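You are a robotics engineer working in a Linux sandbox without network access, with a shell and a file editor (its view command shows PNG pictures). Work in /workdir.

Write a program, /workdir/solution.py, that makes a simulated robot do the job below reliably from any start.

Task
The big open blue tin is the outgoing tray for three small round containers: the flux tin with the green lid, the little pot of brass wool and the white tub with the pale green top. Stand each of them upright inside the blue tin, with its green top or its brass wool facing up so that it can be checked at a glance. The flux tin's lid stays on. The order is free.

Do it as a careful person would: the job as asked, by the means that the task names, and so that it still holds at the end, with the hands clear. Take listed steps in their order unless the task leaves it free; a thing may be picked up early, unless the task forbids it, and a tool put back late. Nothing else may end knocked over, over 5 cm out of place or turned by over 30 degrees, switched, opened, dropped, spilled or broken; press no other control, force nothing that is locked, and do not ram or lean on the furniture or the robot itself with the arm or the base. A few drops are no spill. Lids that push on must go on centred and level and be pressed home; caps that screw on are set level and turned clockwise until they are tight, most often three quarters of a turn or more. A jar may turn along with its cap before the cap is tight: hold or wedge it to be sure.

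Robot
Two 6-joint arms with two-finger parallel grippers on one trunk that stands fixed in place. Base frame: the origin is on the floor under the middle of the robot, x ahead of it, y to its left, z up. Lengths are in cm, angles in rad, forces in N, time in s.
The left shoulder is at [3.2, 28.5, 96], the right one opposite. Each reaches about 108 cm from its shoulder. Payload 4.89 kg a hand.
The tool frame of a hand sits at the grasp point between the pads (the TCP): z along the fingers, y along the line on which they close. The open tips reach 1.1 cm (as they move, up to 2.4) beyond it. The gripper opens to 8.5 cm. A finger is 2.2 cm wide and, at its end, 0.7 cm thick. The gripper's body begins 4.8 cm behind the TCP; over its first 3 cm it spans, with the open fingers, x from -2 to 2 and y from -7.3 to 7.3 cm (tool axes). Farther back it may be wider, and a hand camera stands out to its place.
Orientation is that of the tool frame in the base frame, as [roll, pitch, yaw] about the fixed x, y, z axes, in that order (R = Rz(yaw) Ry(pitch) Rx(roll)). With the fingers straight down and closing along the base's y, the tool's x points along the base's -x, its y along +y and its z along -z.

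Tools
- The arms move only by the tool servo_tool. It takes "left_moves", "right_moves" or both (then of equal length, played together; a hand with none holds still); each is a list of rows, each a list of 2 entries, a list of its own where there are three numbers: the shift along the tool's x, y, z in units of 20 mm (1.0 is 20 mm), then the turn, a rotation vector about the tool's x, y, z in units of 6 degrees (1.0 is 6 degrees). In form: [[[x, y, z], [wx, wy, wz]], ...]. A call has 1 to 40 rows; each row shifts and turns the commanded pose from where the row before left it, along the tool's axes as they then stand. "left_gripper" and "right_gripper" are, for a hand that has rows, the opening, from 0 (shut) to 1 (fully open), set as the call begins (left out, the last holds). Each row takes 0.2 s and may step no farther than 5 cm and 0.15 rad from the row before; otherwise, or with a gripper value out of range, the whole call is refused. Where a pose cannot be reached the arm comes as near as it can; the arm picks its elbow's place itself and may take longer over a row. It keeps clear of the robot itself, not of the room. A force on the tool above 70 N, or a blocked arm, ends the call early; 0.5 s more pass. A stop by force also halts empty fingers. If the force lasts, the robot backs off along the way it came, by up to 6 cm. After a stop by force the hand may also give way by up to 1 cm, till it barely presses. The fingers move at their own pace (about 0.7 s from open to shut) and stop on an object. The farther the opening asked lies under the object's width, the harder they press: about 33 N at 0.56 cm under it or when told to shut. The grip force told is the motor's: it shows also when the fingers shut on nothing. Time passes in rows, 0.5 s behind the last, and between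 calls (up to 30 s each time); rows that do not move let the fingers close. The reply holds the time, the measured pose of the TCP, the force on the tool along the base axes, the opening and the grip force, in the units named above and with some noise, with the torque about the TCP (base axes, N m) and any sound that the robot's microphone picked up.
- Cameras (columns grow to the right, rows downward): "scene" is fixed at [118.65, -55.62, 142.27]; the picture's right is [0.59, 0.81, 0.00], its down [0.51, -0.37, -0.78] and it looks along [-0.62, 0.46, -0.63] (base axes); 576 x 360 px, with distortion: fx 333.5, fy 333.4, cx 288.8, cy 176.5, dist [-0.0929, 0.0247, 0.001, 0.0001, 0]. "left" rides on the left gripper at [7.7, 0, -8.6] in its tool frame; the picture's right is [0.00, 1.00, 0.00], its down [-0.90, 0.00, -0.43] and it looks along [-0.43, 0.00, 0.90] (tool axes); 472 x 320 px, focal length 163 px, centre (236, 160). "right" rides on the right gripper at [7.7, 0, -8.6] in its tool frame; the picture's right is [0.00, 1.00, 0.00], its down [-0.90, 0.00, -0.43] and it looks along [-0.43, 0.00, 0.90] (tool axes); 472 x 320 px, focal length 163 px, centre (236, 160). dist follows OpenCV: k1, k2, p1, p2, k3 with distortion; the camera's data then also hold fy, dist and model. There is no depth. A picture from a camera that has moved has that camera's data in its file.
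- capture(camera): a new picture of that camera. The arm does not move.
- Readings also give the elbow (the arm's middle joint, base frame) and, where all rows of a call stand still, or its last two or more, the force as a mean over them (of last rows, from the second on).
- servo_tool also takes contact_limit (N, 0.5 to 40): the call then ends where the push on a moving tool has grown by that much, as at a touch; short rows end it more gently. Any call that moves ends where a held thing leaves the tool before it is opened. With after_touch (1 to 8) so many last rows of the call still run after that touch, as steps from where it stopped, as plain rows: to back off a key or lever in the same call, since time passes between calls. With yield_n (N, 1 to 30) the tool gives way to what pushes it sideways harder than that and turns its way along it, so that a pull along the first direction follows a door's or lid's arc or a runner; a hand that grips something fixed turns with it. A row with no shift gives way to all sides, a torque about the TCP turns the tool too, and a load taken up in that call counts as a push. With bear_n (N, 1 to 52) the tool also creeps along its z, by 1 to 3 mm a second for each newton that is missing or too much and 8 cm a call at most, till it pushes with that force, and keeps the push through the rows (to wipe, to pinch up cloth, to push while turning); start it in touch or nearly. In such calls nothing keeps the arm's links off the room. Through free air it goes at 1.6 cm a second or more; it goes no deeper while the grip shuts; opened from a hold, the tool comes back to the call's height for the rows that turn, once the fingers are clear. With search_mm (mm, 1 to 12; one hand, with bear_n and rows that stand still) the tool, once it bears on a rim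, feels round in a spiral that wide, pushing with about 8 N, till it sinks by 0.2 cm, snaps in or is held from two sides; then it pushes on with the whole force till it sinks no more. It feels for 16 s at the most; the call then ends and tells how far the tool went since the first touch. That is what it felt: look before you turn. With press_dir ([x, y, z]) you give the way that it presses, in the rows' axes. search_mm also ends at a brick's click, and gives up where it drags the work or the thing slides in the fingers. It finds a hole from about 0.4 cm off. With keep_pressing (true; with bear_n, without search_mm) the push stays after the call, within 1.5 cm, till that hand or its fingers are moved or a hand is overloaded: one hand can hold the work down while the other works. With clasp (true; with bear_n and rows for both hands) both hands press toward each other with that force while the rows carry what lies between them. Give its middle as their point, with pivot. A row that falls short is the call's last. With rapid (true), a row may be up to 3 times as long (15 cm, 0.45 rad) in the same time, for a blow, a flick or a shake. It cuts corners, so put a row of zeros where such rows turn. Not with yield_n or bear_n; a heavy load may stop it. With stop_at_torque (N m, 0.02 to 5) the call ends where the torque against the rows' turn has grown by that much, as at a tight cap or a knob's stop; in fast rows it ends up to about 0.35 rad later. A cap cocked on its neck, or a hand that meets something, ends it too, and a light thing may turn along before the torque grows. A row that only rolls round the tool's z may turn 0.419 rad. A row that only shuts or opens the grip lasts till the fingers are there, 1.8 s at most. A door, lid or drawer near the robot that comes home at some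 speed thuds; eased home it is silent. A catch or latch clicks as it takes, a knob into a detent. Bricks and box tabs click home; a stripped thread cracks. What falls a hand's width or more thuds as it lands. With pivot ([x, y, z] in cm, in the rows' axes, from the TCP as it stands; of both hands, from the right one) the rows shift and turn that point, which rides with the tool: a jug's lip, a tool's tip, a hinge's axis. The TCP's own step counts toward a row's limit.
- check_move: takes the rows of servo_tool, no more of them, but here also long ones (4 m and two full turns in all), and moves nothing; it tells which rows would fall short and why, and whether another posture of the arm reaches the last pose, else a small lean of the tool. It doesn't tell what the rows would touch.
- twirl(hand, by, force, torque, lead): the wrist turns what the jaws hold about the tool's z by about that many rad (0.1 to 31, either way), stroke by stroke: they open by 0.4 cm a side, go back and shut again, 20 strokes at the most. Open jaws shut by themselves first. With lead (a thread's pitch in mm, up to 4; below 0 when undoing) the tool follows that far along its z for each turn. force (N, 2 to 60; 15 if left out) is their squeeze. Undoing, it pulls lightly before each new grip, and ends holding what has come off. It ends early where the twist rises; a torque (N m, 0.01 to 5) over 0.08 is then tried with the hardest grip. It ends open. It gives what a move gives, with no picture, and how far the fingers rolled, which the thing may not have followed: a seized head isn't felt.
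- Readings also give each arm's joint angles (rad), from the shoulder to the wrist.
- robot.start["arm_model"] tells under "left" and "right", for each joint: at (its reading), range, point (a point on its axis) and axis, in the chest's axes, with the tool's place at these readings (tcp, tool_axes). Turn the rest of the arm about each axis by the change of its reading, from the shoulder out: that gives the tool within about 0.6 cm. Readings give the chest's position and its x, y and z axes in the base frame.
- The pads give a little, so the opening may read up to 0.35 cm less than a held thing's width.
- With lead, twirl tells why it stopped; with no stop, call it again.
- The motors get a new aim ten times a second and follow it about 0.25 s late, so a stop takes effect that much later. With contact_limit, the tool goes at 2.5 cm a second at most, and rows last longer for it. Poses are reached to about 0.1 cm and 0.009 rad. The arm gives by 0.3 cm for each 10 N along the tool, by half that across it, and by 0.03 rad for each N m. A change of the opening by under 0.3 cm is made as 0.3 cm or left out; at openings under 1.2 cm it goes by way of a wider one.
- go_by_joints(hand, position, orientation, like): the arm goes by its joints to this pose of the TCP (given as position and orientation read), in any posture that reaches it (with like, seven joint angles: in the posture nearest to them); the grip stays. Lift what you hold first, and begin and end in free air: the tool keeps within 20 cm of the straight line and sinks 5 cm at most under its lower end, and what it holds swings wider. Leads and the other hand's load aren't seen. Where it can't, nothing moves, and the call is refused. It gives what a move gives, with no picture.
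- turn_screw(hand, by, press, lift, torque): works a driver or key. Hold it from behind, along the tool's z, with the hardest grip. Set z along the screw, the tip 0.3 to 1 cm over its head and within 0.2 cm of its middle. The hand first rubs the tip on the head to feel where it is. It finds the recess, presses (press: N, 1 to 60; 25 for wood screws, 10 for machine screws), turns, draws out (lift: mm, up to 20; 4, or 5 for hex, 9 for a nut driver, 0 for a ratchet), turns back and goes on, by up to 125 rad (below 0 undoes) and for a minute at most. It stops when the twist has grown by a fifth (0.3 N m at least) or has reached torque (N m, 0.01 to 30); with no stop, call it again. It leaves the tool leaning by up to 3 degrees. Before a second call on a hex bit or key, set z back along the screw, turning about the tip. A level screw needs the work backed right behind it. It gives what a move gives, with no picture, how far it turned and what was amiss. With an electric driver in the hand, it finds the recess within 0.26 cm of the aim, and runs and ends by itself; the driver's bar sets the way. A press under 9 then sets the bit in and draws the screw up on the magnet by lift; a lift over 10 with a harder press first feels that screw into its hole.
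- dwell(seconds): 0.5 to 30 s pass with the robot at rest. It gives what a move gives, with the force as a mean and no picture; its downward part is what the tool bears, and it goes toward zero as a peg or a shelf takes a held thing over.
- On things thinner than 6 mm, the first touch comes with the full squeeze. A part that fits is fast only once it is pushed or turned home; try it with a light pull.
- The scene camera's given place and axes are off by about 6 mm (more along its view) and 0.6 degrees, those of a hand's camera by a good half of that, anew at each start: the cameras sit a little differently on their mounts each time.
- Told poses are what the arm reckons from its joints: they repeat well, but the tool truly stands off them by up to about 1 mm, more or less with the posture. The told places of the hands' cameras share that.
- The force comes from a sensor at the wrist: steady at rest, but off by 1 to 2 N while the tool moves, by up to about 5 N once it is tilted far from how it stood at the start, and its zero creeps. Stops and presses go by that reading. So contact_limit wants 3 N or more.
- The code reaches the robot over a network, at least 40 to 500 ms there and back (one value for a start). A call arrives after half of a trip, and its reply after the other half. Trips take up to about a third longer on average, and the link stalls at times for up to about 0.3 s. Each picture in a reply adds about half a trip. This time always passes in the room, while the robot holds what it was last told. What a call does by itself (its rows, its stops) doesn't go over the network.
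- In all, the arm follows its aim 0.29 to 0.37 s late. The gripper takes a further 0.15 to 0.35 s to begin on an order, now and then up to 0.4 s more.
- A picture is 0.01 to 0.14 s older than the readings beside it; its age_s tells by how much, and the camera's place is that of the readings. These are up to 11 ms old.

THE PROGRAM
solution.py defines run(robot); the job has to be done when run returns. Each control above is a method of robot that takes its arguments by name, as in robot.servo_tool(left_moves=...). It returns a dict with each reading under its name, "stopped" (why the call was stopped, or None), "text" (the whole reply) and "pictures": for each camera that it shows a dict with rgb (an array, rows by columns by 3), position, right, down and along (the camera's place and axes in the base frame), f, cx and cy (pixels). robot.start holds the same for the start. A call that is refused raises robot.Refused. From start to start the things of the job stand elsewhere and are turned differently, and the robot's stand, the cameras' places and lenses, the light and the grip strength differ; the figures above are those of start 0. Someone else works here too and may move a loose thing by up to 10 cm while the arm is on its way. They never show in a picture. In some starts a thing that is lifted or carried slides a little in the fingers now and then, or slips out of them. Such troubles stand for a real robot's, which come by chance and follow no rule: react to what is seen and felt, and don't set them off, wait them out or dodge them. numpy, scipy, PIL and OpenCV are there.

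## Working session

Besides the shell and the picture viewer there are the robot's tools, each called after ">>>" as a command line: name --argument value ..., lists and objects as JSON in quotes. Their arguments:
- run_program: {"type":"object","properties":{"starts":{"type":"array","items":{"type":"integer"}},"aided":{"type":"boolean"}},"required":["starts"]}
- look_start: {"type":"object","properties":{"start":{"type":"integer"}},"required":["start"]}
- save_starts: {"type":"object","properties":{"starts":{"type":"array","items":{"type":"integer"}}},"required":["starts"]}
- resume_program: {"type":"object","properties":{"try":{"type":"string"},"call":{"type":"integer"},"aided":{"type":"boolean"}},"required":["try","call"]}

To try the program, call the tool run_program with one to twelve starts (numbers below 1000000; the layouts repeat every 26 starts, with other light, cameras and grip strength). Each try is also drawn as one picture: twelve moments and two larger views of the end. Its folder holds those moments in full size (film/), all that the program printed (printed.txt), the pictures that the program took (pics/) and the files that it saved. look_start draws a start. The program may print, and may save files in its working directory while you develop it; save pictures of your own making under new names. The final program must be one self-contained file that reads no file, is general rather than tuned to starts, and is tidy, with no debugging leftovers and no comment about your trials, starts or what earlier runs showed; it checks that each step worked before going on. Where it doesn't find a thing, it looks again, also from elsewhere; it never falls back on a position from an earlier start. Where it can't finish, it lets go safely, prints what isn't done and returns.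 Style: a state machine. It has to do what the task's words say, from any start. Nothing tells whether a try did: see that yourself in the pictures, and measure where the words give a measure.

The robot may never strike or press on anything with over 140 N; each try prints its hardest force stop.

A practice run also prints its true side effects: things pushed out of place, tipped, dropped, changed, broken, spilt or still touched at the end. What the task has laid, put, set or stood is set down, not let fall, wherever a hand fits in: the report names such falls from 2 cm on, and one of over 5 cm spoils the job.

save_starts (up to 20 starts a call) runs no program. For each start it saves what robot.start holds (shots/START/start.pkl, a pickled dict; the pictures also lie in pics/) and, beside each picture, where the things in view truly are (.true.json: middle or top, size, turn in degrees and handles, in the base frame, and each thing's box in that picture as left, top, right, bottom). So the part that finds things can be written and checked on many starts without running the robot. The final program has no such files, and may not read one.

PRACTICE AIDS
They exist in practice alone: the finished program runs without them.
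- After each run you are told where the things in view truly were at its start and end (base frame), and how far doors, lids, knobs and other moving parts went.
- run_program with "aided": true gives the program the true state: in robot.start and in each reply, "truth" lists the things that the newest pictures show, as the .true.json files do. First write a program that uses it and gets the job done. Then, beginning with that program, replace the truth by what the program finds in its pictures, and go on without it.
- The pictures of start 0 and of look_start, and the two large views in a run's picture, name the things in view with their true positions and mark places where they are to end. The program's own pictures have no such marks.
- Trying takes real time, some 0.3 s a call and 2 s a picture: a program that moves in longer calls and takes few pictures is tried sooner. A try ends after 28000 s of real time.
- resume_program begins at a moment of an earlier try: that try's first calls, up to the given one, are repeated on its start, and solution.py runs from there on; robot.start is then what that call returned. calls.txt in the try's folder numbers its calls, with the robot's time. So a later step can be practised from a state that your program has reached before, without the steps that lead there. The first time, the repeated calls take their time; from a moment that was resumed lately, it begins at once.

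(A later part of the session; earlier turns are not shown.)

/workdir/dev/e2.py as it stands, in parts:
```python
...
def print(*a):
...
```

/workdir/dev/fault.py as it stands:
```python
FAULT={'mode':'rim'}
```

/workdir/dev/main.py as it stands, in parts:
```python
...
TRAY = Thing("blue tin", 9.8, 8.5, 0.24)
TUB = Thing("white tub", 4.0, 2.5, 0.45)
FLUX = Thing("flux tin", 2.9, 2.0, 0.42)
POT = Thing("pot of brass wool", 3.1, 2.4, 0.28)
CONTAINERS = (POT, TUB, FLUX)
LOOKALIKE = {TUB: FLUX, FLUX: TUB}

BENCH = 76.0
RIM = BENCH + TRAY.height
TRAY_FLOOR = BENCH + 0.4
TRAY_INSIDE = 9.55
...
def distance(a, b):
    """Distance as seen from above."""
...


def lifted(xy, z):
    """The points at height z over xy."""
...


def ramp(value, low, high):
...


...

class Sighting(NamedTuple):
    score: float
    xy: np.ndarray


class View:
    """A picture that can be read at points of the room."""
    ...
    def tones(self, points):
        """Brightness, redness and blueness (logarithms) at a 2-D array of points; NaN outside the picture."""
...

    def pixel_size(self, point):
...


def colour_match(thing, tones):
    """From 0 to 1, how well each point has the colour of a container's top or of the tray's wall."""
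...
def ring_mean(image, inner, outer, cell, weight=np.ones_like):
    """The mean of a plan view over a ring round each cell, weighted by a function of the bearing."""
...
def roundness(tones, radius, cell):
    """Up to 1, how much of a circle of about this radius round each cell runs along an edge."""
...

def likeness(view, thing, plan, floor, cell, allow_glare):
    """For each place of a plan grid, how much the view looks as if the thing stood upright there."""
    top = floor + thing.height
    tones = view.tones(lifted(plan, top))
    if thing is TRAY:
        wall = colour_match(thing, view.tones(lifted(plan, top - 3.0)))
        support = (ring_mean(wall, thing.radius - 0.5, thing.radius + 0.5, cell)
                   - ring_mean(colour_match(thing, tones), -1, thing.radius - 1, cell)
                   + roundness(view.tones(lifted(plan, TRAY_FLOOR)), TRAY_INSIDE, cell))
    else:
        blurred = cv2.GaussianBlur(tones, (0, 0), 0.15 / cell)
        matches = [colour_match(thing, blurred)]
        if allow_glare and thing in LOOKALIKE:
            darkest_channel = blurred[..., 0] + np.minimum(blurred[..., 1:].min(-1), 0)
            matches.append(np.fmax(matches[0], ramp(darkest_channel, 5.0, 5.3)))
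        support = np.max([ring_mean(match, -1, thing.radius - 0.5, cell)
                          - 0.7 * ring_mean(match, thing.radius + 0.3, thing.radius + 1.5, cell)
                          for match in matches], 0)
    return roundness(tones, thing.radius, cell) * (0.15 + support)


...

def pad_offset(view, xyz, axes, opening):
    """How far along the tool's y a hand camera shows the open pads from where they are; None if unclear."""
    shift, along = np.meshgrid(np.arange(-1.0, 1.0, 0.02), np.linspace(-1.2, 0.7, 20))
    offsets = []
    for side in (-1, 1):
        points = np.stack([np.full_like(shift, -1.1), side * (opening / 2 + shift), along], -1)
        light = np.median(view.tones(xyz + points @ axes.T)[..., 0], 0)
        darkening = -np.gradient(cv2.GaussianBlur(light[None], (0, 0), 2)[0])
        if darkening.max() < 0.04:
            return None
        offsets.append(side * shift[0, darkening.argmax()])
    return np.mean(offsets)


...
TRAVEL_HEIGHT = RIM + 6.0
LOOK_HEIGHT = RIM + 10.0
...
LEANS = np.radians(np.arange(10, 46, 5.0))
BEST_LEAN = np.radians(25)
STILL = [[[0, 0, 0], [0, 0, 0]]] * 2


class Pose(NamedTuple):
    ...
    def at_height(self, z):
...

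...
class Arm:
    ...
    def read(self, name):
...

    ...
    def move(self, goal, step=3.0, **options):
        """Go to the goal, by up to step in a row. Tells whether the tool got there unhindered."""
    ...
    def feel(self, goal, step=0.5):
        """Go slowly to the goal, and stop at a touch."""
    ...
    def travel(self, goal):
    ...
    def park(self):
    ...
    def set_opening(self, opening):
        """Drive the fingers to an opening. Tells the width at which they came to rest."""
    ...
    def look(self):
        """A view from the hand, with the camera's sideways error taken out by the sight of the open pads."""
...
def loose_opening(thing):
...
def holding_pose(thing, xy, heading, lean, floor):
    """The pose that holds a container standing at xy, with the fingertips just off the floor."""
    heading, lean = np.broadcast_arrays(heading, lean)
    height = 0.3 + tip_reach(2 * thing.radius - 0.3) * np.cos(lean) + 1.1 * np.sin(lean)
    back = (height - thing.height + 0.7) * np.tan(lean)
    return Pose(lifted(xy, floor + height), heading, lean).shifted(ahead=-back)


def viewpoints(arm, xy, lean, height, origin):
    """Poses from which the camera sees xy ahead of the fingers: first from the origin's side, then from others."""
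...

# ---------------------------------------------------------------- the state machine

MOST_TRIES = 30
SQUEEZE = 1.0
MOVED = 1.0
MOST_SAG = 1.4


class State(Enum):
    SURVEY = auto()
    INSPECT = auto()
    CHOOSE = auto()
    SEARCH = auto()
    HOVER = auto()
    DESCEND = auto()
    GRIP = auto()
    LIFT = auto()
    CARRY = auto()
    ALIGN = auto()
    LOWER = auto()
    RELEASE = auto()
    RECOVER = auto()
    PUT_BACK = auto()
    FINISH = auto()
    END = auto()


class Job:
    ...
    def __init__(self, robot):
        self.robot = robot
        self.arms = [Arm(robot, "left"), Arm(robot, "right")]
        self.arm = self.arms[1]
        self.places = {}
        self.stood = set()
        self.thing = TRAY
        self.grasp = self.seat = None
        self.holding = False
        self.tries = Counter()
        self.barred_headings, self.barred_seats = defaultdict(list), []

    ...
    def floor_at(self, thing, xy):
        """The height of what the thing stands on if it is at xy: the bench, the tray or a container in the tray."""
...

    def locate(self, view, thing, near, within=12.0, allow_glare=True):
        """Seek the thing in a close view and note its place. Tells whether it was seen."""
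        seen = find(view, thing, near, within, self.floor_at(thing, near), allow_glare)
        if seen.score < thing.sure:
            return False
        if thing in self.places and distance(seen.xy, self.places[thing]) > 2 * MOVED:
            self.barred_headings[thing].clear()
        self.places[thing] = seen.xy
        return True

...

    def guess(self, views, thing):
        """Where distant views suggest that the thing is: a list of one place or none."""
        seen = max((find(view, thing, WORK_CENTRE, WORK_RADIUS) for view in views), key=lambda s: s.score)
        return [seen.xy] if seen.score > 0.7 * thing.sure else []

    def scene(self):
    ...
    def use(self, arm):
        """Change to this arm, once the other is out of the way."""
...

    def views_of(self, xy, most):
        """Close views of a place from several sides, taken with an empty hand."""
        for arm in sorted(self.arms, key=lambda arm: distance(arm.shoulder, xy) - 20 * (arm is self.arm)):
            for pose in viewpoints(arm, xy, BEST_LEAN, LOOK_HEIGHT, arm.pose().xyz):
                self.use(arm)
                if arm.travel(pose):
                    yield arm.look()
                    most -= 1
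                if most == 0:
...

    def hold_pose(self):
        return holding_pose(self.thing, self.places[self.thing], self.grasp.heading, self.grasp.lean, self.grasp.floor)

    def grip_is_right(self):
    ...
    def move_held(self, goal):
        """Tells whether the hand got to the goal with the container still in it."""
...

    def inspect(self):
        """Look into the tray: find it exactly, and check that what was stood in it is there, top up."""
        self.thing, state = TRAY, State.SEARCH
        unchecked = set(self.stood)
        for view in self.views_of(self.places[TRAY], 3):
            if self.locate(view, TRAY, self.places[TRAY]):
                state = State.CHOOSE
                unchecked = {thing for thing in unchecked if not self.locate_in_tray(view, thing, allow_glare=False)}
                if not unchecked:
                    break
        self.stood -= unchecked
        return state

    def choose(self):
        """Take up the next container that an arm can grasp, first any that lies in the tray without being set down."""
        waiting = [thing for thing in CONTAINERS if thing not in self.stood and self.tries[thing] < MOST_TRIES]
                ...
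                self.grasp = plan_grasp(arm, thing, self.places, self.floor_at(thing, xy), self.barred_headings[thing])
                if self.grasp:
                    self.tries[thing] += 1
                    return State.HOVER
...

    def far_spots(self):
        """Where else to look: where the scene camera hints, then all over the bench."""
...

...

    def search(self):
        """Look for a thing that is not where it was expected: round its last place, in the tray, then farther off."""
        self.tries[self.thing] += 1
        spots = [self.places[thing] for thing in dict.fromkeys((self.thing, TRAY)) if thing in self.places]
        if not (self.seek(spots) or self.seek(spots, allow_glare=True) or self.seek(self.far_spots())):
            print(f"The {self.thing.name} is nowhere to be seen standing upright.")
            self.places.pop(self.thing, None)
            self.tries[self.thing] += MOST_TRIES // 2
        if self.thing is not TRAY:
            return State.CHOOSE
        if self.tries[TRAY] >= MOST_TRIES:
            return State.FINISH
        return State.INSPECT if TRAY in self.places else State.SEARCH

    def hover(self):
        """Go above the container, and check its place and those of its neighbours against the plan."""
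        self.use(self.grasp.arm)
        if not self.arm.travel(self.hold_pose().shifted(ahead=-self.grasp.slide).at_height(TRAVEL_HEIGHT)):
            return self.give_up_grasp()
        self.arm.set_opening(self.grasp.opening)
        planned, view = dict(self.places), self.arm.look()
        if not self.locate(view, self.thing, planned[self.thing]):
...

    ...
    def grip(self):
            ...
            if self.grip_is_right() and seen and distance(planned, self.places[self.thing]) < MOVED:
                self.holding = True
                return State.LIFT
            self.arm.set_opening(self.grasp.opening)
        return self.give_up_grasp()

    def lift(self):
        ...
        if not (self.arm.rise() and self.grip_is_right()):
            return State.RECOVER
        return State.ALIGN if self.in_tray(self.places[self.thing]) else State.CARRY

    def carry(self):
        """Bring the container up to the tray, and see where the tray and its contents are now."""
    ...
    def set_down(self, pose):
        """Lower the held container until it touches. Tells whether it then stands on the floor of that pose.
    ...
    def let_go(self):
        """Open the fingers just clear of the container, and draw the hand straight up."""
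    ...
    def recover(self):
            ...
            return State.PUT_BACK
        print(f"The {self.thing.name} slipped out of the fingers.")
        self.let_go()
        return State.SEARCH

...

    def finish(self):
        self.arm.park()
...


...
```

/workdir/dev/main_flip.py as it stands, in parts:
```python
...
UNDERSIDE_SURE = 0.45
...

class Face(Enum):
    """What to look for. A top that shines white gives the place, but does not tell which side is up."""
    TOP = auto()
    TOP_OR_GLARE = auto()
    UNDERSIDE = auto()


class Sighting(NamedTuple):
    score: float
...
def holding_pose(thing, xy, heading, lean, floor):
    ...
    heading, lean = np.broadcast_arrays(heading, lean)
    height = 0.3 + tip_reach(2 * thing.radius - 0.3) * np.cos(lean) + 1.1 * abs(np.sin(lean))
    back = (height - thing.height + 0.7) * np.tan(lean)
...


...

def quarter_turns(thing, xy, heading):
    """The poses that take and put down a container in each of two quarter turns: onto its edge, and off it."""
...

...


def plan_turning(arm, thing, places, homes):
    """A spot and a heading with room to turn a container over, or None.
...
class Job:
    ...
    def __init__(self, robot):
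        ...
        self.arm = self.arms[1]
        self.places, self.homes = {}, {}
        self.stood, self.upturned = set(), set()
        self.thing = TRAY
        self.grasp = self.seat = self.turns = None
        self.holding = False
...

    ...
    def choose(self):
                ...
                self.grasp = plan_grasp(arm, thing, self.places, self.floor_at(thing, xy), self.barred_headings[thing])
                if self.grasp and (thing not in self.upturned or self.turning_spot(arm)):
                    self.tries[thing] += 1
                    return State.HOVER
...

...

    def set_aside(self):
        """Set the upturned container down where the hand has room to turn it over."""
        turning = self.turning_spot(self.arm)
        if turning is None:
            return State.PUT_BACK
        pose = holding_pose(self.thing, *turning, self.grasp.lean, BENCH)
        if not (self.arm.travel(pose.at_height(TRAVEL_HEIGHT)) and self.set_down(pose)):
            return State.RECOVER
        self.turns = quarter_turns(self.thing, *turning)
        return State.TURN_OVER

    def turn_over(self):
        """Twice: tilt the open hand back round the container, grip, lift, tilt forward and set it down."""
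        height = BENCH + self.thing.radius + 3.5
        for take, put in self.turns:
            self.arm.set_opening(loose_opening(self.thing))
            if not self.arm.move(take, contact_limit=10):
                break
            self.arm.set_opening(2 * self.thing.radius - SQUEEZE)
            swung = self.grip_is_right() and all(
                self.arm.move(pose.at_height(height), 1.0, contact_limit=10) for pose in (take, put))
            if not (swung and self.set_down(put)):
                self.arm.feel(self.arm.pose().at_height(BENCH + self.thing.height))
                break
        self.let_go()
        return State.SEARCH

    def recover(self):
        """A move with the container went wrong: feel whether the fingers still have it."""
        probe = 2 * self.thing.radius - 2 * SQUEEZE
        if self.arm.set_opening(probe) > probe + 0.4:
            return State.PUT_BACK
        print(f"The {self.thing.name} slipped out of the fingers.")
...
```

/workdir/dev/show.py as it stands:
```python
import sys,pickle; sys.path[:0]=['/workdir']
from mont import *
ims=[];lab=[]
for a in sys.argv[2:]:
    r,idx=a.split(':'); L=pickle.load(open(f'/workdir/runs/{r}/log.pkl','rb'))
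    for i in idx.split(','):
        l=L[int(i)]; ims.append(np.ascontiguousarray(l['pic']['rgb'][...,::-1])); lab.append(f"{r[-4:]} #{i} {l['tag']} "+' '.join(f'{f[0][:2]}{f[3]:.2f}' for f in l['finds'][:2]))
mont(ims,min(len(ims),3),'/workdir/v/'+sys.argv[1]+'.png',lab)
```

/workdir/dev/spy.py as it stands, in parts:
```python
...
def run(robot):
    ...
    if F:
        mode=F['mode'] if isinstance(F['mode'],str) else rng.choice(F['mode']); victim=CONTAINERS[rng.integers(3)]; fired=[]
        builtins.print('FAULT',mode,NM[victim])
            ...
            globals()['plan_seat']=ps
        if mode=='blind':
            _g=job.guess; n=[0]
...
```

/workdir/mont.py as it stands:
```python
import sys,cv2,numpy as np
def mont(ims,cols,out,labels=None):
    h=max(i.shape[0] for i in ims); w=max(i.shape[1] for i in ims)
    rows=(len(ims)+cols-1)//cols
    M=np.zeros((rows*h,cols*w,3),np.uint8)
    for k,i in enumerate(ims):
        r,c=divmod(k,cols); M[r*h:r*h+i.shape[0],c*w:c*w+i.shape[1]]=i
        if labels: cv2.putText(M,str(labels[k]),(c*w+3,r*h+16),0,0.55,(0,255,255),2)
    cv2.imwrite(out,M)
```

```bash
cd /workdir && python3 dev/slips.py 'runs/00[5678]*/trace.txt' | sed 's/[0-9.]*N w[0-9.]* //g' | cut -c1-200; grep -l "nowhere" runs/*/printed.txt | tr '\n' ' '
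```

```text
006_start21 tub l25 ok | flux l25 SLIP+2.1s up7 far0 | flux l25 SLIP+2.7s up12 far0 | flux l25 ok | pot l24 ok
007_start10 tub l25 SLIP+2.0s up9 far0 | tub l25 SLIP+2.3s up10 far0 | flux l25 ok | pot l25 ok
007_start12 tub l25 SLIP+5.4s up13 far30 | tub l25 SLIP+2.5s up12 far0 | tub l25 ok | flux l25 SLIP+2.0s up9 far0 | flux l25 ok | pot l25 ok
007_start19 tub l25 SLIP+1.7s up6 far0 | tub l25 SLIP+2.0s up8 far0 | tub l25 SLIP+4.5s up13 far8 | tub l25 ok | flux l25 SLIP+2.5s up12 far0 | flux l25 ok | pot l25 ok
007_start20 tub l25 ok | flux l25 SLIP+3.0s up12 far0 | flux l25 ok | pot l25 SLIP+2.2s up8 far0 | pot l25 ok
008_start26 tub l25 SLIP+5.2s up13 far22 | tub l25 SLIP+2.4s up10 far0 | tub l25 SLIP+2.8s up12 far0 | tub l25 SLIP+2.6s up11 far0 | tub l25 ok | flux l25 ok | pot l25 ok
008_start31 tub l25 SLIP+2.5s up10 far0 | tub l25 SLIP+2.4s up9 far0 | tub l25 ok | flux l25 ok | pot l25 SLIP+2.5s up10 far0 | pot l25 ok
008_start32 tub l25 SLIP+5.0s up13 far4 | tub l25 SLIP+2.2s up6 far0 | tub l25 ok | flux l25 ok | pot l25 ok
runs/010_start48/printed.txt runs/010_start49/printed.txt runs/010_start50/printed.txt runs/010_start52/printed.txt runs/011_start49/printed.txt runs/011_start50/printed.txt runs/011_start52/printed.txt runs/011_start54/printed.txt runs/013_start64/printed.txt runs/013_start65/printed.txt 
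```

```bash
cd /workdir && grep -n "pic\|^[A-Z]" runs/013_start64/trace.txt | awk '{printf "%s ", $0} END{print ""}' | sed 's/[0-9]*: *//g; s/   */ /g' | cut -c1-1500; cat /tmp/fp.py | head -50; cat /tmp/under.py | head -60
```

```text
SURVEY tray pic 0 left pic 1 right pic 2 scene INSPECT tray pic 3 right CHOOSE tray HOVER pot pic 4 left DESCEND pot pic 5 left pic 6 left GRIP pot pic 7 left LIFT pot CARRY pot pic 8 left ALIGN pot LOWER pot RELEASE pot INSPECT pot pic 9 left CHOOSE tray HOVER tub pic 10 right SEARCH tub pic 11 right pic 12 right pic 13 right pic 14 right pic 15 right CHOOSE tub HOVER tub pic 16 right SEARCH tub pic 17 right pic 18 right pic 19 right pic 20 right pic 21 right CHOOSE tub HOVER tub pic 22 right SEARCH tub pic 23 right pic 24 right pic 25 right pic 26 right pic 27 right CHOOSE tub HOVER tub pic 28 right SEARCH tub pic 29 right pic 30 right pic 31 right pic 32 right pic 33 right CHOOSE tub HOVER tub pic 34 right SEARCH tub pic 35 right pic 36 right pic 37 right pic 38 right CHOOSE tub HOVER flux pic 39 right DESCEND flux pic 40 right pic 41 right CHOOSE flux HOVER flux pic 42 right DESCEND flux pic 43 right pic 44 right GRIP flux pic 45 right LIFT flux CARRY flux pic 46 right ALIGN flux LOWER flux RELEASE flux INSPECT flux pic 47 right CHOOSE tray SEARCH tub pic 48 right pic 49 right pic 50 right pic 51 right pic 52 right CHOOSE tub HOVER tub pic 53 right SEARCH tub pic 54 right pic 55 right pic 56 right pic 57 right pic 58 right pic 59 right pic 60 right pic 61 right pic 62 scene pic 63 right pic 64 right pic 65 right pic 66 right pic 67 right pic 68 right pic 69 right pic 70 right pic 71 left pic 72 left pic 73 left pic 74 left pic 75 left pic 76 left pic 77 left pic 78 left p
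import sys,pickle,glob
exec(open('/workdir/dev/main.py').read())
from multiprocessing import Pool
cv2.setNumThreads(1)
TH={'tub':TUB,'flux':FLUX,'pot':POT,'tray':TRAY}
def job(f):
    out=[]
    for i,l in enumerate(pickle.load(open(f,'rb'))):
        if l['cam']=='scene' or l['tag'].startswith('surv'): continue
        v=View(l['pic']); state=l['tag'].split()[0]
        sought={x[0] for x in l['finds']}
        for k,th in TH.items():
            if k not in l['true']: continue
            xy,z,tilt=l['true'][k]
            if k in sought and (k in l['tag'] or k=='tray' or state in('inspect','carry')):
                s=find(v,th,xy,2,76 if k=='tray' else z,True); out.append(('T',k,state,round(s.score,2),f[14:-8],i))
            if state in('hover','search','inspect') and i%2==0:
                near=v.position[:2]+v.axes[1,:2]*-6
                cell=.2; plan=near+np.stack(np.meshgrid(*[np.arange(-125,126)*cell]*2),-1)
                for g in (False,True) if k!='tray' else (False,):
                    sc=likeness(v,th,plan,76,cell,g)
                    if th in LOOKALIKE: sc*=sc>cv2.dilate(likeness(v,LOOKALIKE[th],plan,76,cell,g),np.ones((30,30)))
                    sc*=(distance(plan,near)<20)&(distance(plan,xy)>3.2)
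                    j=np.unravel_index(sc.argmax(),sc.shape)
                    out.append(('F',k,g,round(float(sc[j]),2),f[14:-8],i,[n for n,t in l['true'].items() if distance(plan[j],t[0])<3]))
    return out
R=sum(Pool(2).map(job,sorted(glob.glob(sys.argv[1]))),[])
for k in TH:
    for st in sorted({r[2] for r in R if r[:2]==('T',k)}):
        x=sorted(r[3:] for r in R if r[:3]==('T',k,st)); print('true',k,st,len(x),'median',x[len(x)//2][0],x[:3])
    for g in (False,True):
        print('  FALSE',k,g,sorted([r[3:] for r in R if r[:3]==('F',k,g)],reverse=True)[:4])
import sys,glob,pickle; sys.path[:0]=['/workdir/dev']
exec(open('/workdir/dev/main.py').read())
TH={'tub':TUB,'flux':FLUX,'pot':POT}
for f in sorted(glob.glob(sys.argv[1])):
    L=pickle.load(open(f,'rb')); n=0
    for i,l in enumerate(L):
        if l['cam']=='scene' or not l['tag'].startswith('search'): continue
        k=l['tag'].split()[1]
        if k not in TH: continue
        v=View(l['pic']); fin=L[-1]['true'][k]; t=l['true'][k]
        if not l['finds']: continue
        near=l['finds'][0][1]
        if distance(near,t[0])>20: continue
        n+=1
        if n>int(sys.argv[2]): break
        out=[]
        for floor in (76.4,78.9):
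            s=find(v,TH[k],near,20,floor,Face.UNDERSIDE); out.append(f"{s.score:.2f} err{distance(s.xy,t[0]):.1f}")
        c=v.tones(lifted(t[0]+np.zeros((1,1,2)),t[1]+TH[k].height))[0,0].round(2)
        print(f[5:-8],i,k,'tilt',t[2],'z',round(t[1],1),out,c)
```

```bash
cd /workdir && python3 dev/show.py a 013_start64:2,3,13,46,47,78; python3 - <<'EOF'
import pickle,glob,numpy as np,sys
exec(open('/workdir/dev/main.py').read())
# tub-top colours over all logged hand pictures
rows=[]
for f in sorted(glob.glob('/workdir/runs/*/log.pkl')):
    try: L=pickle.load(open(f,'rb'))
    except Exception as e: continue
    by={}
    for l in L:
        if not isinstance(l,dict) or 'tag' not in l or 'tub' not in l.get('true',{}) or l['cam']=='scene': continue
        st=l['tag']
        if not (st.endswith('tub') and st.split()[0] in('hover','descend','grip','inspect')): continue
        xy,z,tilt=l['true']['tub']
        if tilt>5: continue
        v=View(l['pic']); P=lifted(xy+np.stack(np.meshgrid(*[np.linspace(-2,2,9)]*2),-1),z+2.5)
        t=np.nanmedian(v.tones(P).reshape(-1,3),0)
        by.setdefault(st.split()[0],[]).append(t)
    if by:
        rows.append((f.split('/')[-2],{k:(int(np.exp(np.median(v,0)[0])-10),round(float(-np.median(v,0)[1:].mean()),2)) for k,v in by.items()}))
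rows.sort(key=lambda r:min(v[1] for v in r[1].values()))
for r in rows[:14]: print(r)
print(len(rows))
EOF
```

```text
<stdin>:16: RuntimeWarning: All-NaN slice encountered
Traceback (most recent call last):
  File "<stdin>", line 19, in <module>
ValueError: cannot convert float NaN to integer
```

View /workdir/v/a.png

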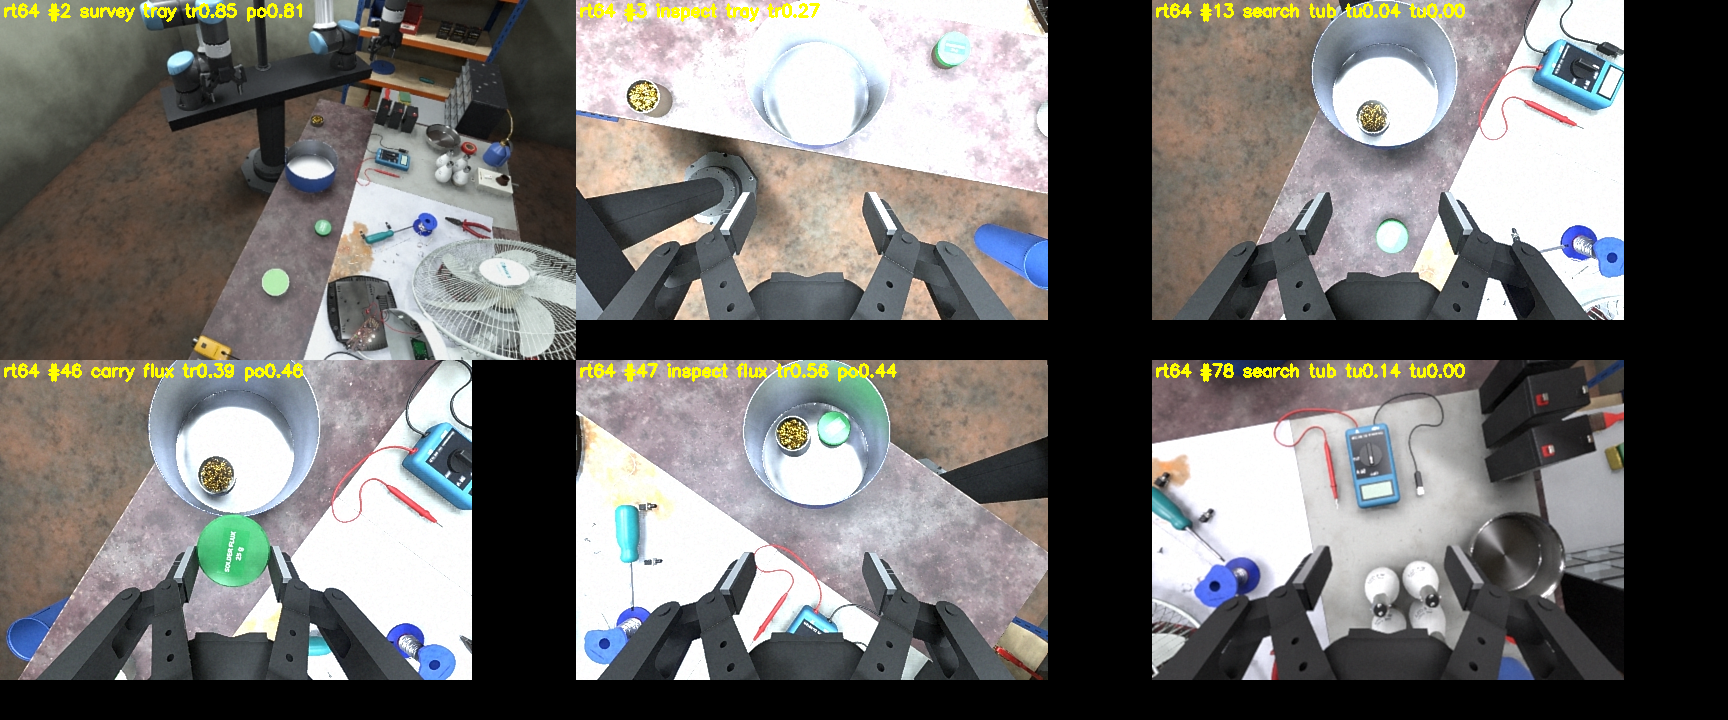

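```bash
cd /workdir && cat > /tmp/g.py <<'EOF'
import pickle,glob,numpy as np,sys,warnings
warnings.simplefilter('ignore')
exec(open('/workdir/dev/main.py').read())
rows=[]
for f in sorted(glob.glob('/workdir/runs/*/log.pkl')):
    try: L=pickle.load(open(f,'rb'))
    except Exception as e: continue
    by={}
    for l in L:
        if not isinstance(l,dict) or 'tag' not in l or 'tub' not in l.get('true',{}) or l['cam']=='scene': continue
        st=l['tag']
        if not (st.endswith('tub') and st.split()[0] in('hover','descend','grip','inspect')): continue
        xy,z,tilt=l['true']['tub']
        if tilt>5: continue
        v=View(l['pic']); P=lifted(xy+np.stack(np.meshgrid(*[np.linspace(-2,2,9)]*2),-1),z+2.5)
        t=np.nanmedian(v.tones(P).reshape(-1,3),0)
        if np.isfinite(t).all(): by.setdefault(st.split()[0][:4],[]).append(t)
    if by:
        rows.append((f.split('/')[-2],{k:(int(np.exp(np.median(v,0)[0])-10),round(float(-np.median(v,0)[1:].mean()),2)) for k,v in by.items()}))
rows.sort(key=lambda r:min(v[1] for v in r[1].values()))
for r in rows[:16]: print(r)
print(len(rows))
EOF
python3 /tmp/g.py; nproc
```

```text
('013_start65', {'hove': (234, 0.32), 'desc': (250, 0.21), 'grip': (219, 0.36), 'insp': (107, -0.02)})
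('008_start10', {'hove': (254, -0.0), 'desc': (254, 0.0), 'grip': (254, 0.16), 'insp': (254, 0.25)})
('011_start49', {'hove': (253, 0.2), 'desc': (254, 0.0), 'grip': (238, 0.31), 'insp': (249, 0.31)})
('011_start50', {'hove': (254, 0.0), 'desc': (254, -0.0), 'grip': (250, 0.28), 'insp': (26, 0.02)})
('012_start57', {'hove': (254, 0.0), 'desc': (254, 0.02), 'grip': (246, 0.07), 'insp': (254, 0.09)})
('013_start63', {'hove': (254, 0.0), 'desc': (254, 0.01), 'grip': (254, 0.01), 'insp': (254, 0.09)})
('013_start64', {'hove': (254, -0.0)})
('008_start31', {'hove': (254, 0.01), 'desc': (254, 0.04), 'grip': (238, 0.27), 'insp': (241, 0.24)})
('010_start49', {'hove': (254, 0.02), 'desc': (254, 0.01), 'grip': (253, 0.18)})
('007_start18', {'hove': (254, 0.02), 'desc': (254, 0.14), 'grip': (234, 0.34), 'insp': (247, 0.22)})
('010_start50', {'hove': (250, 0.03), 'desc': (245, 0.02), 'grip': (242, 0.29)})
('011_start52', {'hove': (254, 0.17), 'desc': (254, 0.02), 'grip': (253, 0.16)})
('007_start10', {'hove': (254, 0.08), 'desc': (254, 0.03), 'grip': (253, 0.31)})
('010_start52', {'hove': (254, 0.19), 'desc': (251, 0.03), 'grip': (254, 0.14), 'insp': (239, 0.2)})
('013_start61', {'hove': (254, 0.03), 'desc': (252, 0.07), 'grip': (230, 0.31), 'insp': (248, 0.21)})
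('013_start62', {'hove': (242, 0.24), 'desc': (238, 0.03), 'grip': (216, 0.34), 'insp': (187, 0.21)})
66
2
```

```bash
cd /workdir && cp dev/main.py dev/main_013.py && python3 - <<'EOF'
s=open('dev/main.py').read()
def rep(a,b):
    global s
    assert s.count(a)==1,(s.count(a),a)
    s=s.replace(a,b)
def between(a,b,new):
    global s
    assert s.count(a)==1,(s.count(a),a)
    i=s.index(a); j=s.index(b,i); s=s[:i]+new+s[j:]
rep("LOOKALIKE = {TUB: FLUX, FLUX: TUB}\n","LOOKALIKE = {TUB: FLUX, FLUX: TUB}\nUNDERSIDE_SURE = 0.45\n")
rep('''class Sighting(NamedTuple):''','''class Face(Enum):
    """What to look for. A top that shines white gives the place, but does not tell which side is up."""
    TOP = auto()
    TOP_OR_GLARE = auto()
    UNDERSIDE = auto()


class Sighting(NamedTuple):''')
between("def likeness(","def pad_offset(",'''def face_matches(thing, face, tones):
    """Maps, each from 0 to 1, of the points that may belong to this face of a container."""
    darkest_channel = tones[..., 0] + np.minimum(tones[..., 1:].min(-1), 0)
    if face is Face.UNDERSIDE:
        return [np.nan_to_num(ramp(np.linalg.norm(tones[..., 1:], axis=-1), 0.3, 0.18))]
    glares = ((5.0, 5.3), (5.4, 5.55)) if face is Face.TOP_OR_GLARE and thing in LOOKALIKE else ()
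    top = colour_match(thing, tones)
    return [top] + [np.fmax(top, ramp(darkest_channel, *glare)) for glare in glares]


def likeness(view, thing, face, plan, floor, cell):
    """For each place of a plan grid, how much the view looks as if the thing stood there with that face up."""
    top = floor + thing.height
    tones = view.tones(lifted(plan, top))
    if thing is TRAY:
        wall = colour_match(thing, view.tones(lifted(plan, top - 3.0)))
        support = (ring_mean(wall, thing.radius - 0.5, thing.radius + 0.5, cell)
                   - ring_mean(colour_match(thing, tones), -1, thing.radius - 1, cell)
                   + roundness(view.tones(lifted(plan, TRAY_FLOOR)), TRAY_INSIDE, cell))
    else:
        spill = 0.15 if face is Face.UNDERSIDE else 0.7
        support = np.max([ring_mean(match, -1, thing.radius - 0.5, cell)
                          - spill * ring_mean(match, thing.radius + 0.3, thing.radius + 1.5, cell)
                          for match in face_matches(thing, face, cv2.GaussianBlur(tones, (0, 0), 0.15 / cell))], 0)
    return roundness(tones, thing.radius, cell) * (0.15 + support)


def find(view, thing, near, within, floor=BENCH, face=Face.TOP):
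    """The best match for the thing round a place, other than where its lookalike matches better."""
    cell = float(np.clip(view.pixel_size(lifted(near, floor + thing.height)), max(0.08, within / 100), 0.3))
    count = int((within + thing.radius + 3) / cell)
    plan = near + np.stack(np.meshgrid(*[np.arange(-count, count + 1) * cell] * 2), -1)
    score = likeness(view, thing, face, plan, floor, cell) * (distance(plan, near) <= within)
    if thing in LOOKALIKE:
        rival = likeness(view, LOOKALIKE[thing], face, plan, floor, cell)
        score *= score > cv2.dilate(rival, np.ones((int(6 / cell),) * 2))
    best = np.unravel_index(score.argmax(), score.shape)
    return Sighting(float(score[best]), plan[best])


''')
open('dev/main.py','w').write(s)
EOF
cat > /tmp/u.py <<'EOF'
import sys,glob,pickle,warnings; warnings.simplefilter('ignore')
exec(open('/workdir/dev/main.py').read())
L=pickle.load(open('/workdir/runs/013_start64/log.pkl','rb'))
print([ (i,round(find(View(L[i]['pic']),TUB,np.array([100.,-38]),12,76,Face.TOP_OR_GLARE).score,2)) for i in (10,11,12,15,16,17,18)])
TH={'tub':TUB,'flux':FLUX,'pot':POT}
for f in sorted(glob.glob('/workdir/runs/01[013]*/printed.txt')):
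    if 'nowhere' not in open(f).read(): continue
    L=pickle.load(open(f.replace('printed.txt','log.pkl'),'rb')); n=0
    for i,l in enumerate(L):
        if l['cam']=='scene' or not l['tag'].startswith('search') or not l['finds']: continue
        k=l['tag'].split()[1]
        if k not in TH: continue
        v=View(l['pic']); t=l['true'][k]; near=l['finds'][0][1]
        n+=1
        if n>4: break
        s=find(v,TH[k],near,20,76.2,Face.UNDERSIDE)
        c=np.nanmedian(v.tones(lifted(s.xy+np.stack(np.meshgrid(*[np.linspace(-1.5,1.5,9)]*2),-1),76.2+TH[k].height)).reshape(-1,3),0)
        print(f[14:-12],i,k,'tilt',t[2],'z',round(t[1],1),f"{s.score:.2f} {s.xy.round(1)} err{distance(s.xy,t[0]):.1f}",c.round(2))
EOF
python3 /tmp/u.py
```

```text
[(10, 0.78), (11, 0.48), (12, 0.92), (15, 0.88), (16, 0.7), (17, 0.88), (18, 0.78)]
010_start48 9 tub tilt 0 z 76.0 0.52 [ 79.6 -25.5] err0.2 [ 5.55 -0.07 -0.22]
010_start48 15 tub tilt 0 z 76.0 0.47 [ 79.7 -25.4] err0.0 [ 5.55 -0.07 -0.23]
010_start48 20 tub tilt 0 z 76.0 0.49 [ 79.7 -25.7] err0.1 [ 5.57 -0.07 -0.23]
010_start48 37 pot tilt 0 z 76.0 0.36 [59.3 26.3] err14.2 [ 5.27  0.01 -0.04]
010_start49 10 tub tilt 180 z 76.3 0.50 [72.3 -8. ] err0.3 [ 5.52 -0.02 -0.04]
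010_start49 11 tub tilt 180 z 76.3 0.80 [72.5 -8.4] err0.2 [ 5.58  0.   -0.  ]
010_start49 12 tub tilt 180 z 76.3 0.76 [72.5 -8.3] err0.1 [ 5.58 -0.02 -0.03]
010_start49 13 tub tilt 180 z 76.3 0.28 [72.7 -7.9] err0.3 [5.58 0.   0.  ]
010_start50 9 tub tilt 180 z 76.3 0.63 [74.4  0.8] err0.6 [ 5.56 -0.03 -0.  ]
010_start50 10 tub tilt 180 z 76.3 0.69 [75.4  0.4] err0.5 [ 5.48 -0.07 -0.01]
010_start50 11 tub tilt 180 z 76.3 0.60 [75.3  0.3] err0.4 [ 5.5  -0.07 -0.01]
010_start50 12 tub tilt 180 z 76.3 0.57 [74.3  0.7] err0.6 [ 5.58 -0.    0.  ]
010_start52 22 pot tilt 0 z 76.0 0.39 [31.4  8.6] err6.8 [ 3.66  0.1  -0.08]
010_start52 28 pot tilt 0 z 89.1 0.40 [63.6 -3.2] err16.9 [5.58 0.   0.  ]
010_start52 29 pot tilt 0 z 89.1 0.37 [62.2  4.2] err12.4 [ 5.51  0.04 -0.02]
010_start52 30 pot tilt 0 z 89.1 0.92 [46.8  8.1] err3.5 [ 5.35  0.08 -0.16]
011_start49 11 pot tilt 90 z 77.9 0.43 [74.2 24.1] err25.2 [ 4.05 -0.01 -0.02]
011_start49 13 pot tilt 90 z 77.9 0.45 [64.8  0.7] err0.7 [ 5.21  0.   -0.07]
011_start49 18 tub tilt 0 z 76.0 0.87 [ 83.8 -25.6] err0.2 [5.58 0.   0.  ]
011_start49 19 tub tilt 0 z 76.0 0.91 [ 83.8 -25.8] err0.2 [ 5.58 -0.03 -0.1 ]
011_start50 11 pot tilt 180 z 76.4 0.36 [78.6 12.4] err14.6 [ 5.47  0.01 -0.01]
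011_start50 12 pot tilt 180 z 76.4 0.65 [71.8 -0.8] err0.3 [ 5.33 -0.01 -0.06]
011_start50 13 pot tilt 180 z 76.4 0.51 [71.7 -0.9] err0.3 [ 5.45 -0.   -0.05]
011_start50 14 pot tilt 180 z 76.4 0.33 [79.5 15.7] err18.0 [ 5.45  0.   -0.04]
011_start52 9 pot tilt 0 z 76.0 0.38 [32.   8.4] err6.5 [ 3.76  0.1  -0.08]
011_start52 21 tub tilt 0 z 76.0 0.21 [ 80.  -11.5] err7.5 [ 4.73  0.17 -0.03]
011_start52 27 tub tilt 0 z 90.3 0.87 [ 74.2 -17.3] err5.2 [5.58 0.   0.  ]
011_start52 28 tub tilt 0 z 90.3 0.90 [ 73.8 -15.9] err3.9 [5.58 0.   0.  ]
011_start54 9 pot tilt 180 z 76.4 0.36 [73.7 25.4] err22.7 [ 5.27  0.03 -0.1 ]
011_start54 10 pot tilt 180 z 76.4 0.35 [67.7  3.2] err0.5 [ 5.42 -0.01  0.  ]
011_start54 11 pot tilt 180 z 76.4 0.34 [60.  4.] err8.2 [4.42 0.   0.02]
011_start54 12 pot tilt 180 z 76.4 0.35 [79.  17.4] err17.7 [ 5.39  0.02 -0.03]
013_start64 11 tub tilt 0 z 76.0 0.51 [ 99.7 -38.9] err1.1 [5.58 0.   0.  ]
013_start64 12 tub tilt 0 z 76.0 0.79 [ 99.9 -37.1] err1.0 [5.58 0.   0.  ]
013_start64 13 tub tilt 0 z 76.0 0.31 [ 69.5 -14.3] err38.9 [ 5.09  0.05 -0.25]
013_start64 14 tub tilt 0 z 76.0 0.31 [62.9 -3.7] err50.8 [5.58 0.   0.  ]
013_start65 11 pot tilt 0 z 76.0 0.96 [64.9  4.5] err7.3 [ 5.22  0.05 -0.13]
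013_start65 12 pot tilt 0 z 76.0 0.70 [64.5  5.3] err6.5 [ 5.01  0.06 -0.17]
013_start65 13 pot tilt 0 z 76.0 0.31 [ 86.5 -10.5] err33.5 [ 4.89  0.16 -0.06]
013_start65 14 pot tilt 0 z 76.0 0.79 [64.5  4.9] err6.7 [ 5.53  0.03 -0.02]
```

```bash
cd /workdir && python3 - <<'EOF'
s=open('dev/main.py').read()
F=open('dev/main_flip.py').read()
def rep(a,b):
    global s
    assert s.count(a)==1,(s.count(a),a)
    s=s.replace(a,b)
def between(a,b,new):
    global s
    assert s.count(a)==1,(s.count(a),a)
    i=s.index(a); j=s.index(b,i); s=s[:i]+new+s[j:]
rep("BEST_LEAN = np.radians(25)\n","BEST_LEAN = np.radians(25)\nTURNING_LEANS = np.radians([50, -40])\n")
rep("1.1 * np.sin(lean)","1.1 * abs(np.sin(lean))")
turn=F[F.index("def quarter_turns"):F.index("# ---------------------------------------------------------------- the state machine")]
rep("# ---------------------------------------------------------------- the state machine\n",turn+"# ---------------------------------------------------------------- the state machine\n")
rep("    PUT_BACK = auto()\n","    PUT_BACK = auto()\n    SET_ASIDE = auto()\n    TURN_OVER = auto()\n")
rep('''        self.places = {}
        self.stood = set()
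''','''        self.places, self.homes = {}, {}
        self.stood, self.fallen, self.upturned = set(), set(), set()
''')
rep("self.grasp = self.seat = None","self.grasp = self.seat = self.turns = None")
between("    def locate(self","    def guess(self",'''    def sight(self, thing, face, view, near, within):
        return find(view, thing, near, within, self.floor_at(thing, near), face)

    def locate(self, view, thing, near, within=12.0, face=None):
        """Seek the thing in a close view and note its place. Tells whether it was seen."""
        face = face or (Face.UNDERSIDE if thing in self.upturned else Face.TOP_OR_GLARE)
        seen = self.sight(thing, face, view, near, within)
        if seen.score < (UNDERSIDE_SURE if face is Face.UNDERSIDE else thing.sure):
            return False
        if thing in self.places and distance(seen.xy, self.places[thing]) > 2 * MOVED:
            self.barred_headings[thing].clear()
        self.places[thing] = seen.xy
        return True

    def locate_in_tray(self, view, thing, face=None):
        return self.locate(view, thing, self.places[TRAY], TRAY_INSIDE - thing.radius + 0.7, face)

''')
between("    def views_of(self","    def hold_pose(self",'''    def views_of(self, xy):
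        """Close views of a place, taken with an empty hand: from two sides with one arm, then with the other."""
        for arm in sorted(self.arms, key=lambda arm: distance(arm.shoulder, xy) - 20 * (arm is self.arm)):
            for pose in itertools.islice(viewpoints(arm, xy, BEST_LEAN, LOOK_HEIGHT, arm.pose().xyz), 2):
                self.use(arm)
                if arm.travel(pose):
                    yield arm.look()

    def looks(self, spots):
        """Views of each spot, with the circles to search: round the spot, and on top of what stands in the tray."""
        tops = [(self.places[other], other.radius) for other in self.stood]
        return ((view, *circle) for xy in spots for view in self.views_of(xy) for circle in [(xy, 20.0), *tops])

    def hints(self):
        """Where the scene camera suggests that the thing is, once the arm is out of its view."""
        self.arm.park()
        return self.guess([self.scene()], self.thing)

    def seek(self, looks, face):
        return any(self.locate(view, self.thing, near, within, face) for view, near, within in looks)

    def turning_spot(self, arm):
        homes = [self.homes.get(thing, xy) for thing, xy in self.places.items() if thing is not TRAY]
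        return plan_turning(arm, self.thing, self.places, homes)

''')
between("    def inspect(self","    def choose(self",'''    def inspect(self):
        """Look into the tray: find it exactly, and check that what was stood in it is there, top up."""
        self.thing, views, unchecked = TRAY, [], set(self.stood)
        for view in self.views_of(self.places[TRAY]):
            if self.locate(view, TRAY, self.places[TRAY]):
                views.append(view)
                unchecked = {thing for thing in unchecked if not self.locate_in_tray(view, thing, Face.TOP)}
                if not unchecked:
                    return State.CHOOSE
        if not views:
            return State.SEARCH
        self.stood -= {thing for thing in unchecked if not any(self.locate_in_tray(view, thing) for view in views)}
        return State.CHOOSE

''')
rep("                if self.grasp:\n","                if self.grasp and (thing not in self.upturned or self.turning_spot(arm)):\n")
between("    def far_spots(self","    def hover(self",'''    def search(self):
        """Look for a thing that is not where it was expected: near by, for its underside if it fell, then all over."""
        thing = self.thing
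        self.tries[thing] += 1
        self.upturned.discard(thing)
        spots = [self.places[known] for known in dict.fromkeys((thing, TRAY)) if known in self.places]
        near, again = itertools.tee(self.looks(spots))
        if not (self.seek(near, Face.TOP) or self.seek(self.looks(self.hints()), Face.TOP_OR_GLARE)):
            face = Face.UNDERSIDE if thing in self.fallen else Face.TOP_OR_GLARE
            if self.seek(sorted(again, key=lambda look: -self.sight(thing, face, *look).score), face):
                self.upturned |= self.fallen & {thing}
            elif not self.seek(self.looks(SWEEP), Face.TOP):
                print(f"The {thing.name} is nowhere to be seen standing flat.")
                self.tries[thing] += MOST_TRIES // 2
        if thing is not TRAY:
            return State.CHOOSE
        if self.tries[TRAY] >= MOST_TRIES:
            return State.FINISH
        return State.INSPECT if TRAY in self.places else State.SEARCH

''')
rep("MOST_SAG = 1.4\n","MOST_SAG = 1.4\nSWEEP = np.array([(x, y) for y in (-25.0, 0.0, 25.0) for x in (95.0, 70.0, 45.0)])\n")
rep('''                self.holding = True
''','''                self.holding = True
                self.homes.setdefault(self.thing, planned)
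''')
rep('''            return State.RECOVER
        return State.ALIGN if self.in_tray''','''            return State.RECOVER
        if self.thing in self.upturned:
            return State.SET_ASIDE
        return State.ALIGN if self.in_tray''')
rep('''slipped out of the fingers.")
''','''slipped out of the fingers.")
        self.fallen.add(self.thing)
''')
rep('''    def finish(self):''','''    def set_aside(self):
        """Set the upturned container down where the hand has room to turn it over."""
        turning = self.turning_spot(self.arm)
        if turning is None:
            return State.PUT_BACK
        pose = holding_pose(self.thing, *turning, self.grasp.lean, BENCH)
        if not (self.move_held(pose.at_height(TRAVEL_HEIGHT)) and self.set_down(pose)):
            return State.RECOVER
        self.turns = quarter_turns(self.thing, *turning)
        return State.TURN_OVER

    def quarter_turn(self, take, put):
        """Tilt the open hand round the container, grip it, lift it, tilt back and set it down. Tells if that worked."""
        self.arm.set_opening(loose_opening(self.thing))
        if not self.arm.move(take, contact_limit=10):
            return False
        self.arm.set_opening(2 * self.thing.radius - SQUEEZE)
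        height = BENCH + self.thing.radius + 3.5
        if self.grip_is_right() and all(self.arm.move(pose.at_height(height), 1.0, contact_limit=10)
                                        for pose in (take, put)) and self.set_down(put):
            return True
        self.arm.feel(self.arm.pose().at_height(take.xyz[2]))
        return False

    def turn_over(self):
        """Turn the container onto its edge, and from there onto its base."""
        if all(self.quarter_turn(*turn) for turn in self.turns):
            self.fallen.discard(self.thing)
        self.let_go()
        return State.SEARCH

    def finish(self):''')
open('dev/main.py','w').write(s)
p=open('dev/spy.py').read()
if "mode=='flip'" not in p:
    p=p.replace("        if mode=='blind':","""        if mode=='flip':
            _l=job.lift; _t=job.turn_over
            def l():
                if job.thing is victim and not fired: fired.append(1); job.upturned.add(victim)
                return _l()
            def t():
                r=_t()
                if len(fired)==1: fired.append(1); job.fallen.add(victim)
                return r
            job.lift=l; job.turn_over=t
        if mode=='blind':""")
    p=p.replace("victim=CONTAINERS[rng.integers(3)];","victim=CONTAINERS[rng.choice(F.get('who',[0,1,2]))];")
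    open('dev/spy.py','w').write(p)
EOF
echo "FAULT={'mode':'flip'}" > dev/fault.py; cat dev/main.py dev/fault.py dev/spy.py > solution.py && python3 -c "import solution" && awk 'length>120' dev/main.py
```

```text
(no output)
```

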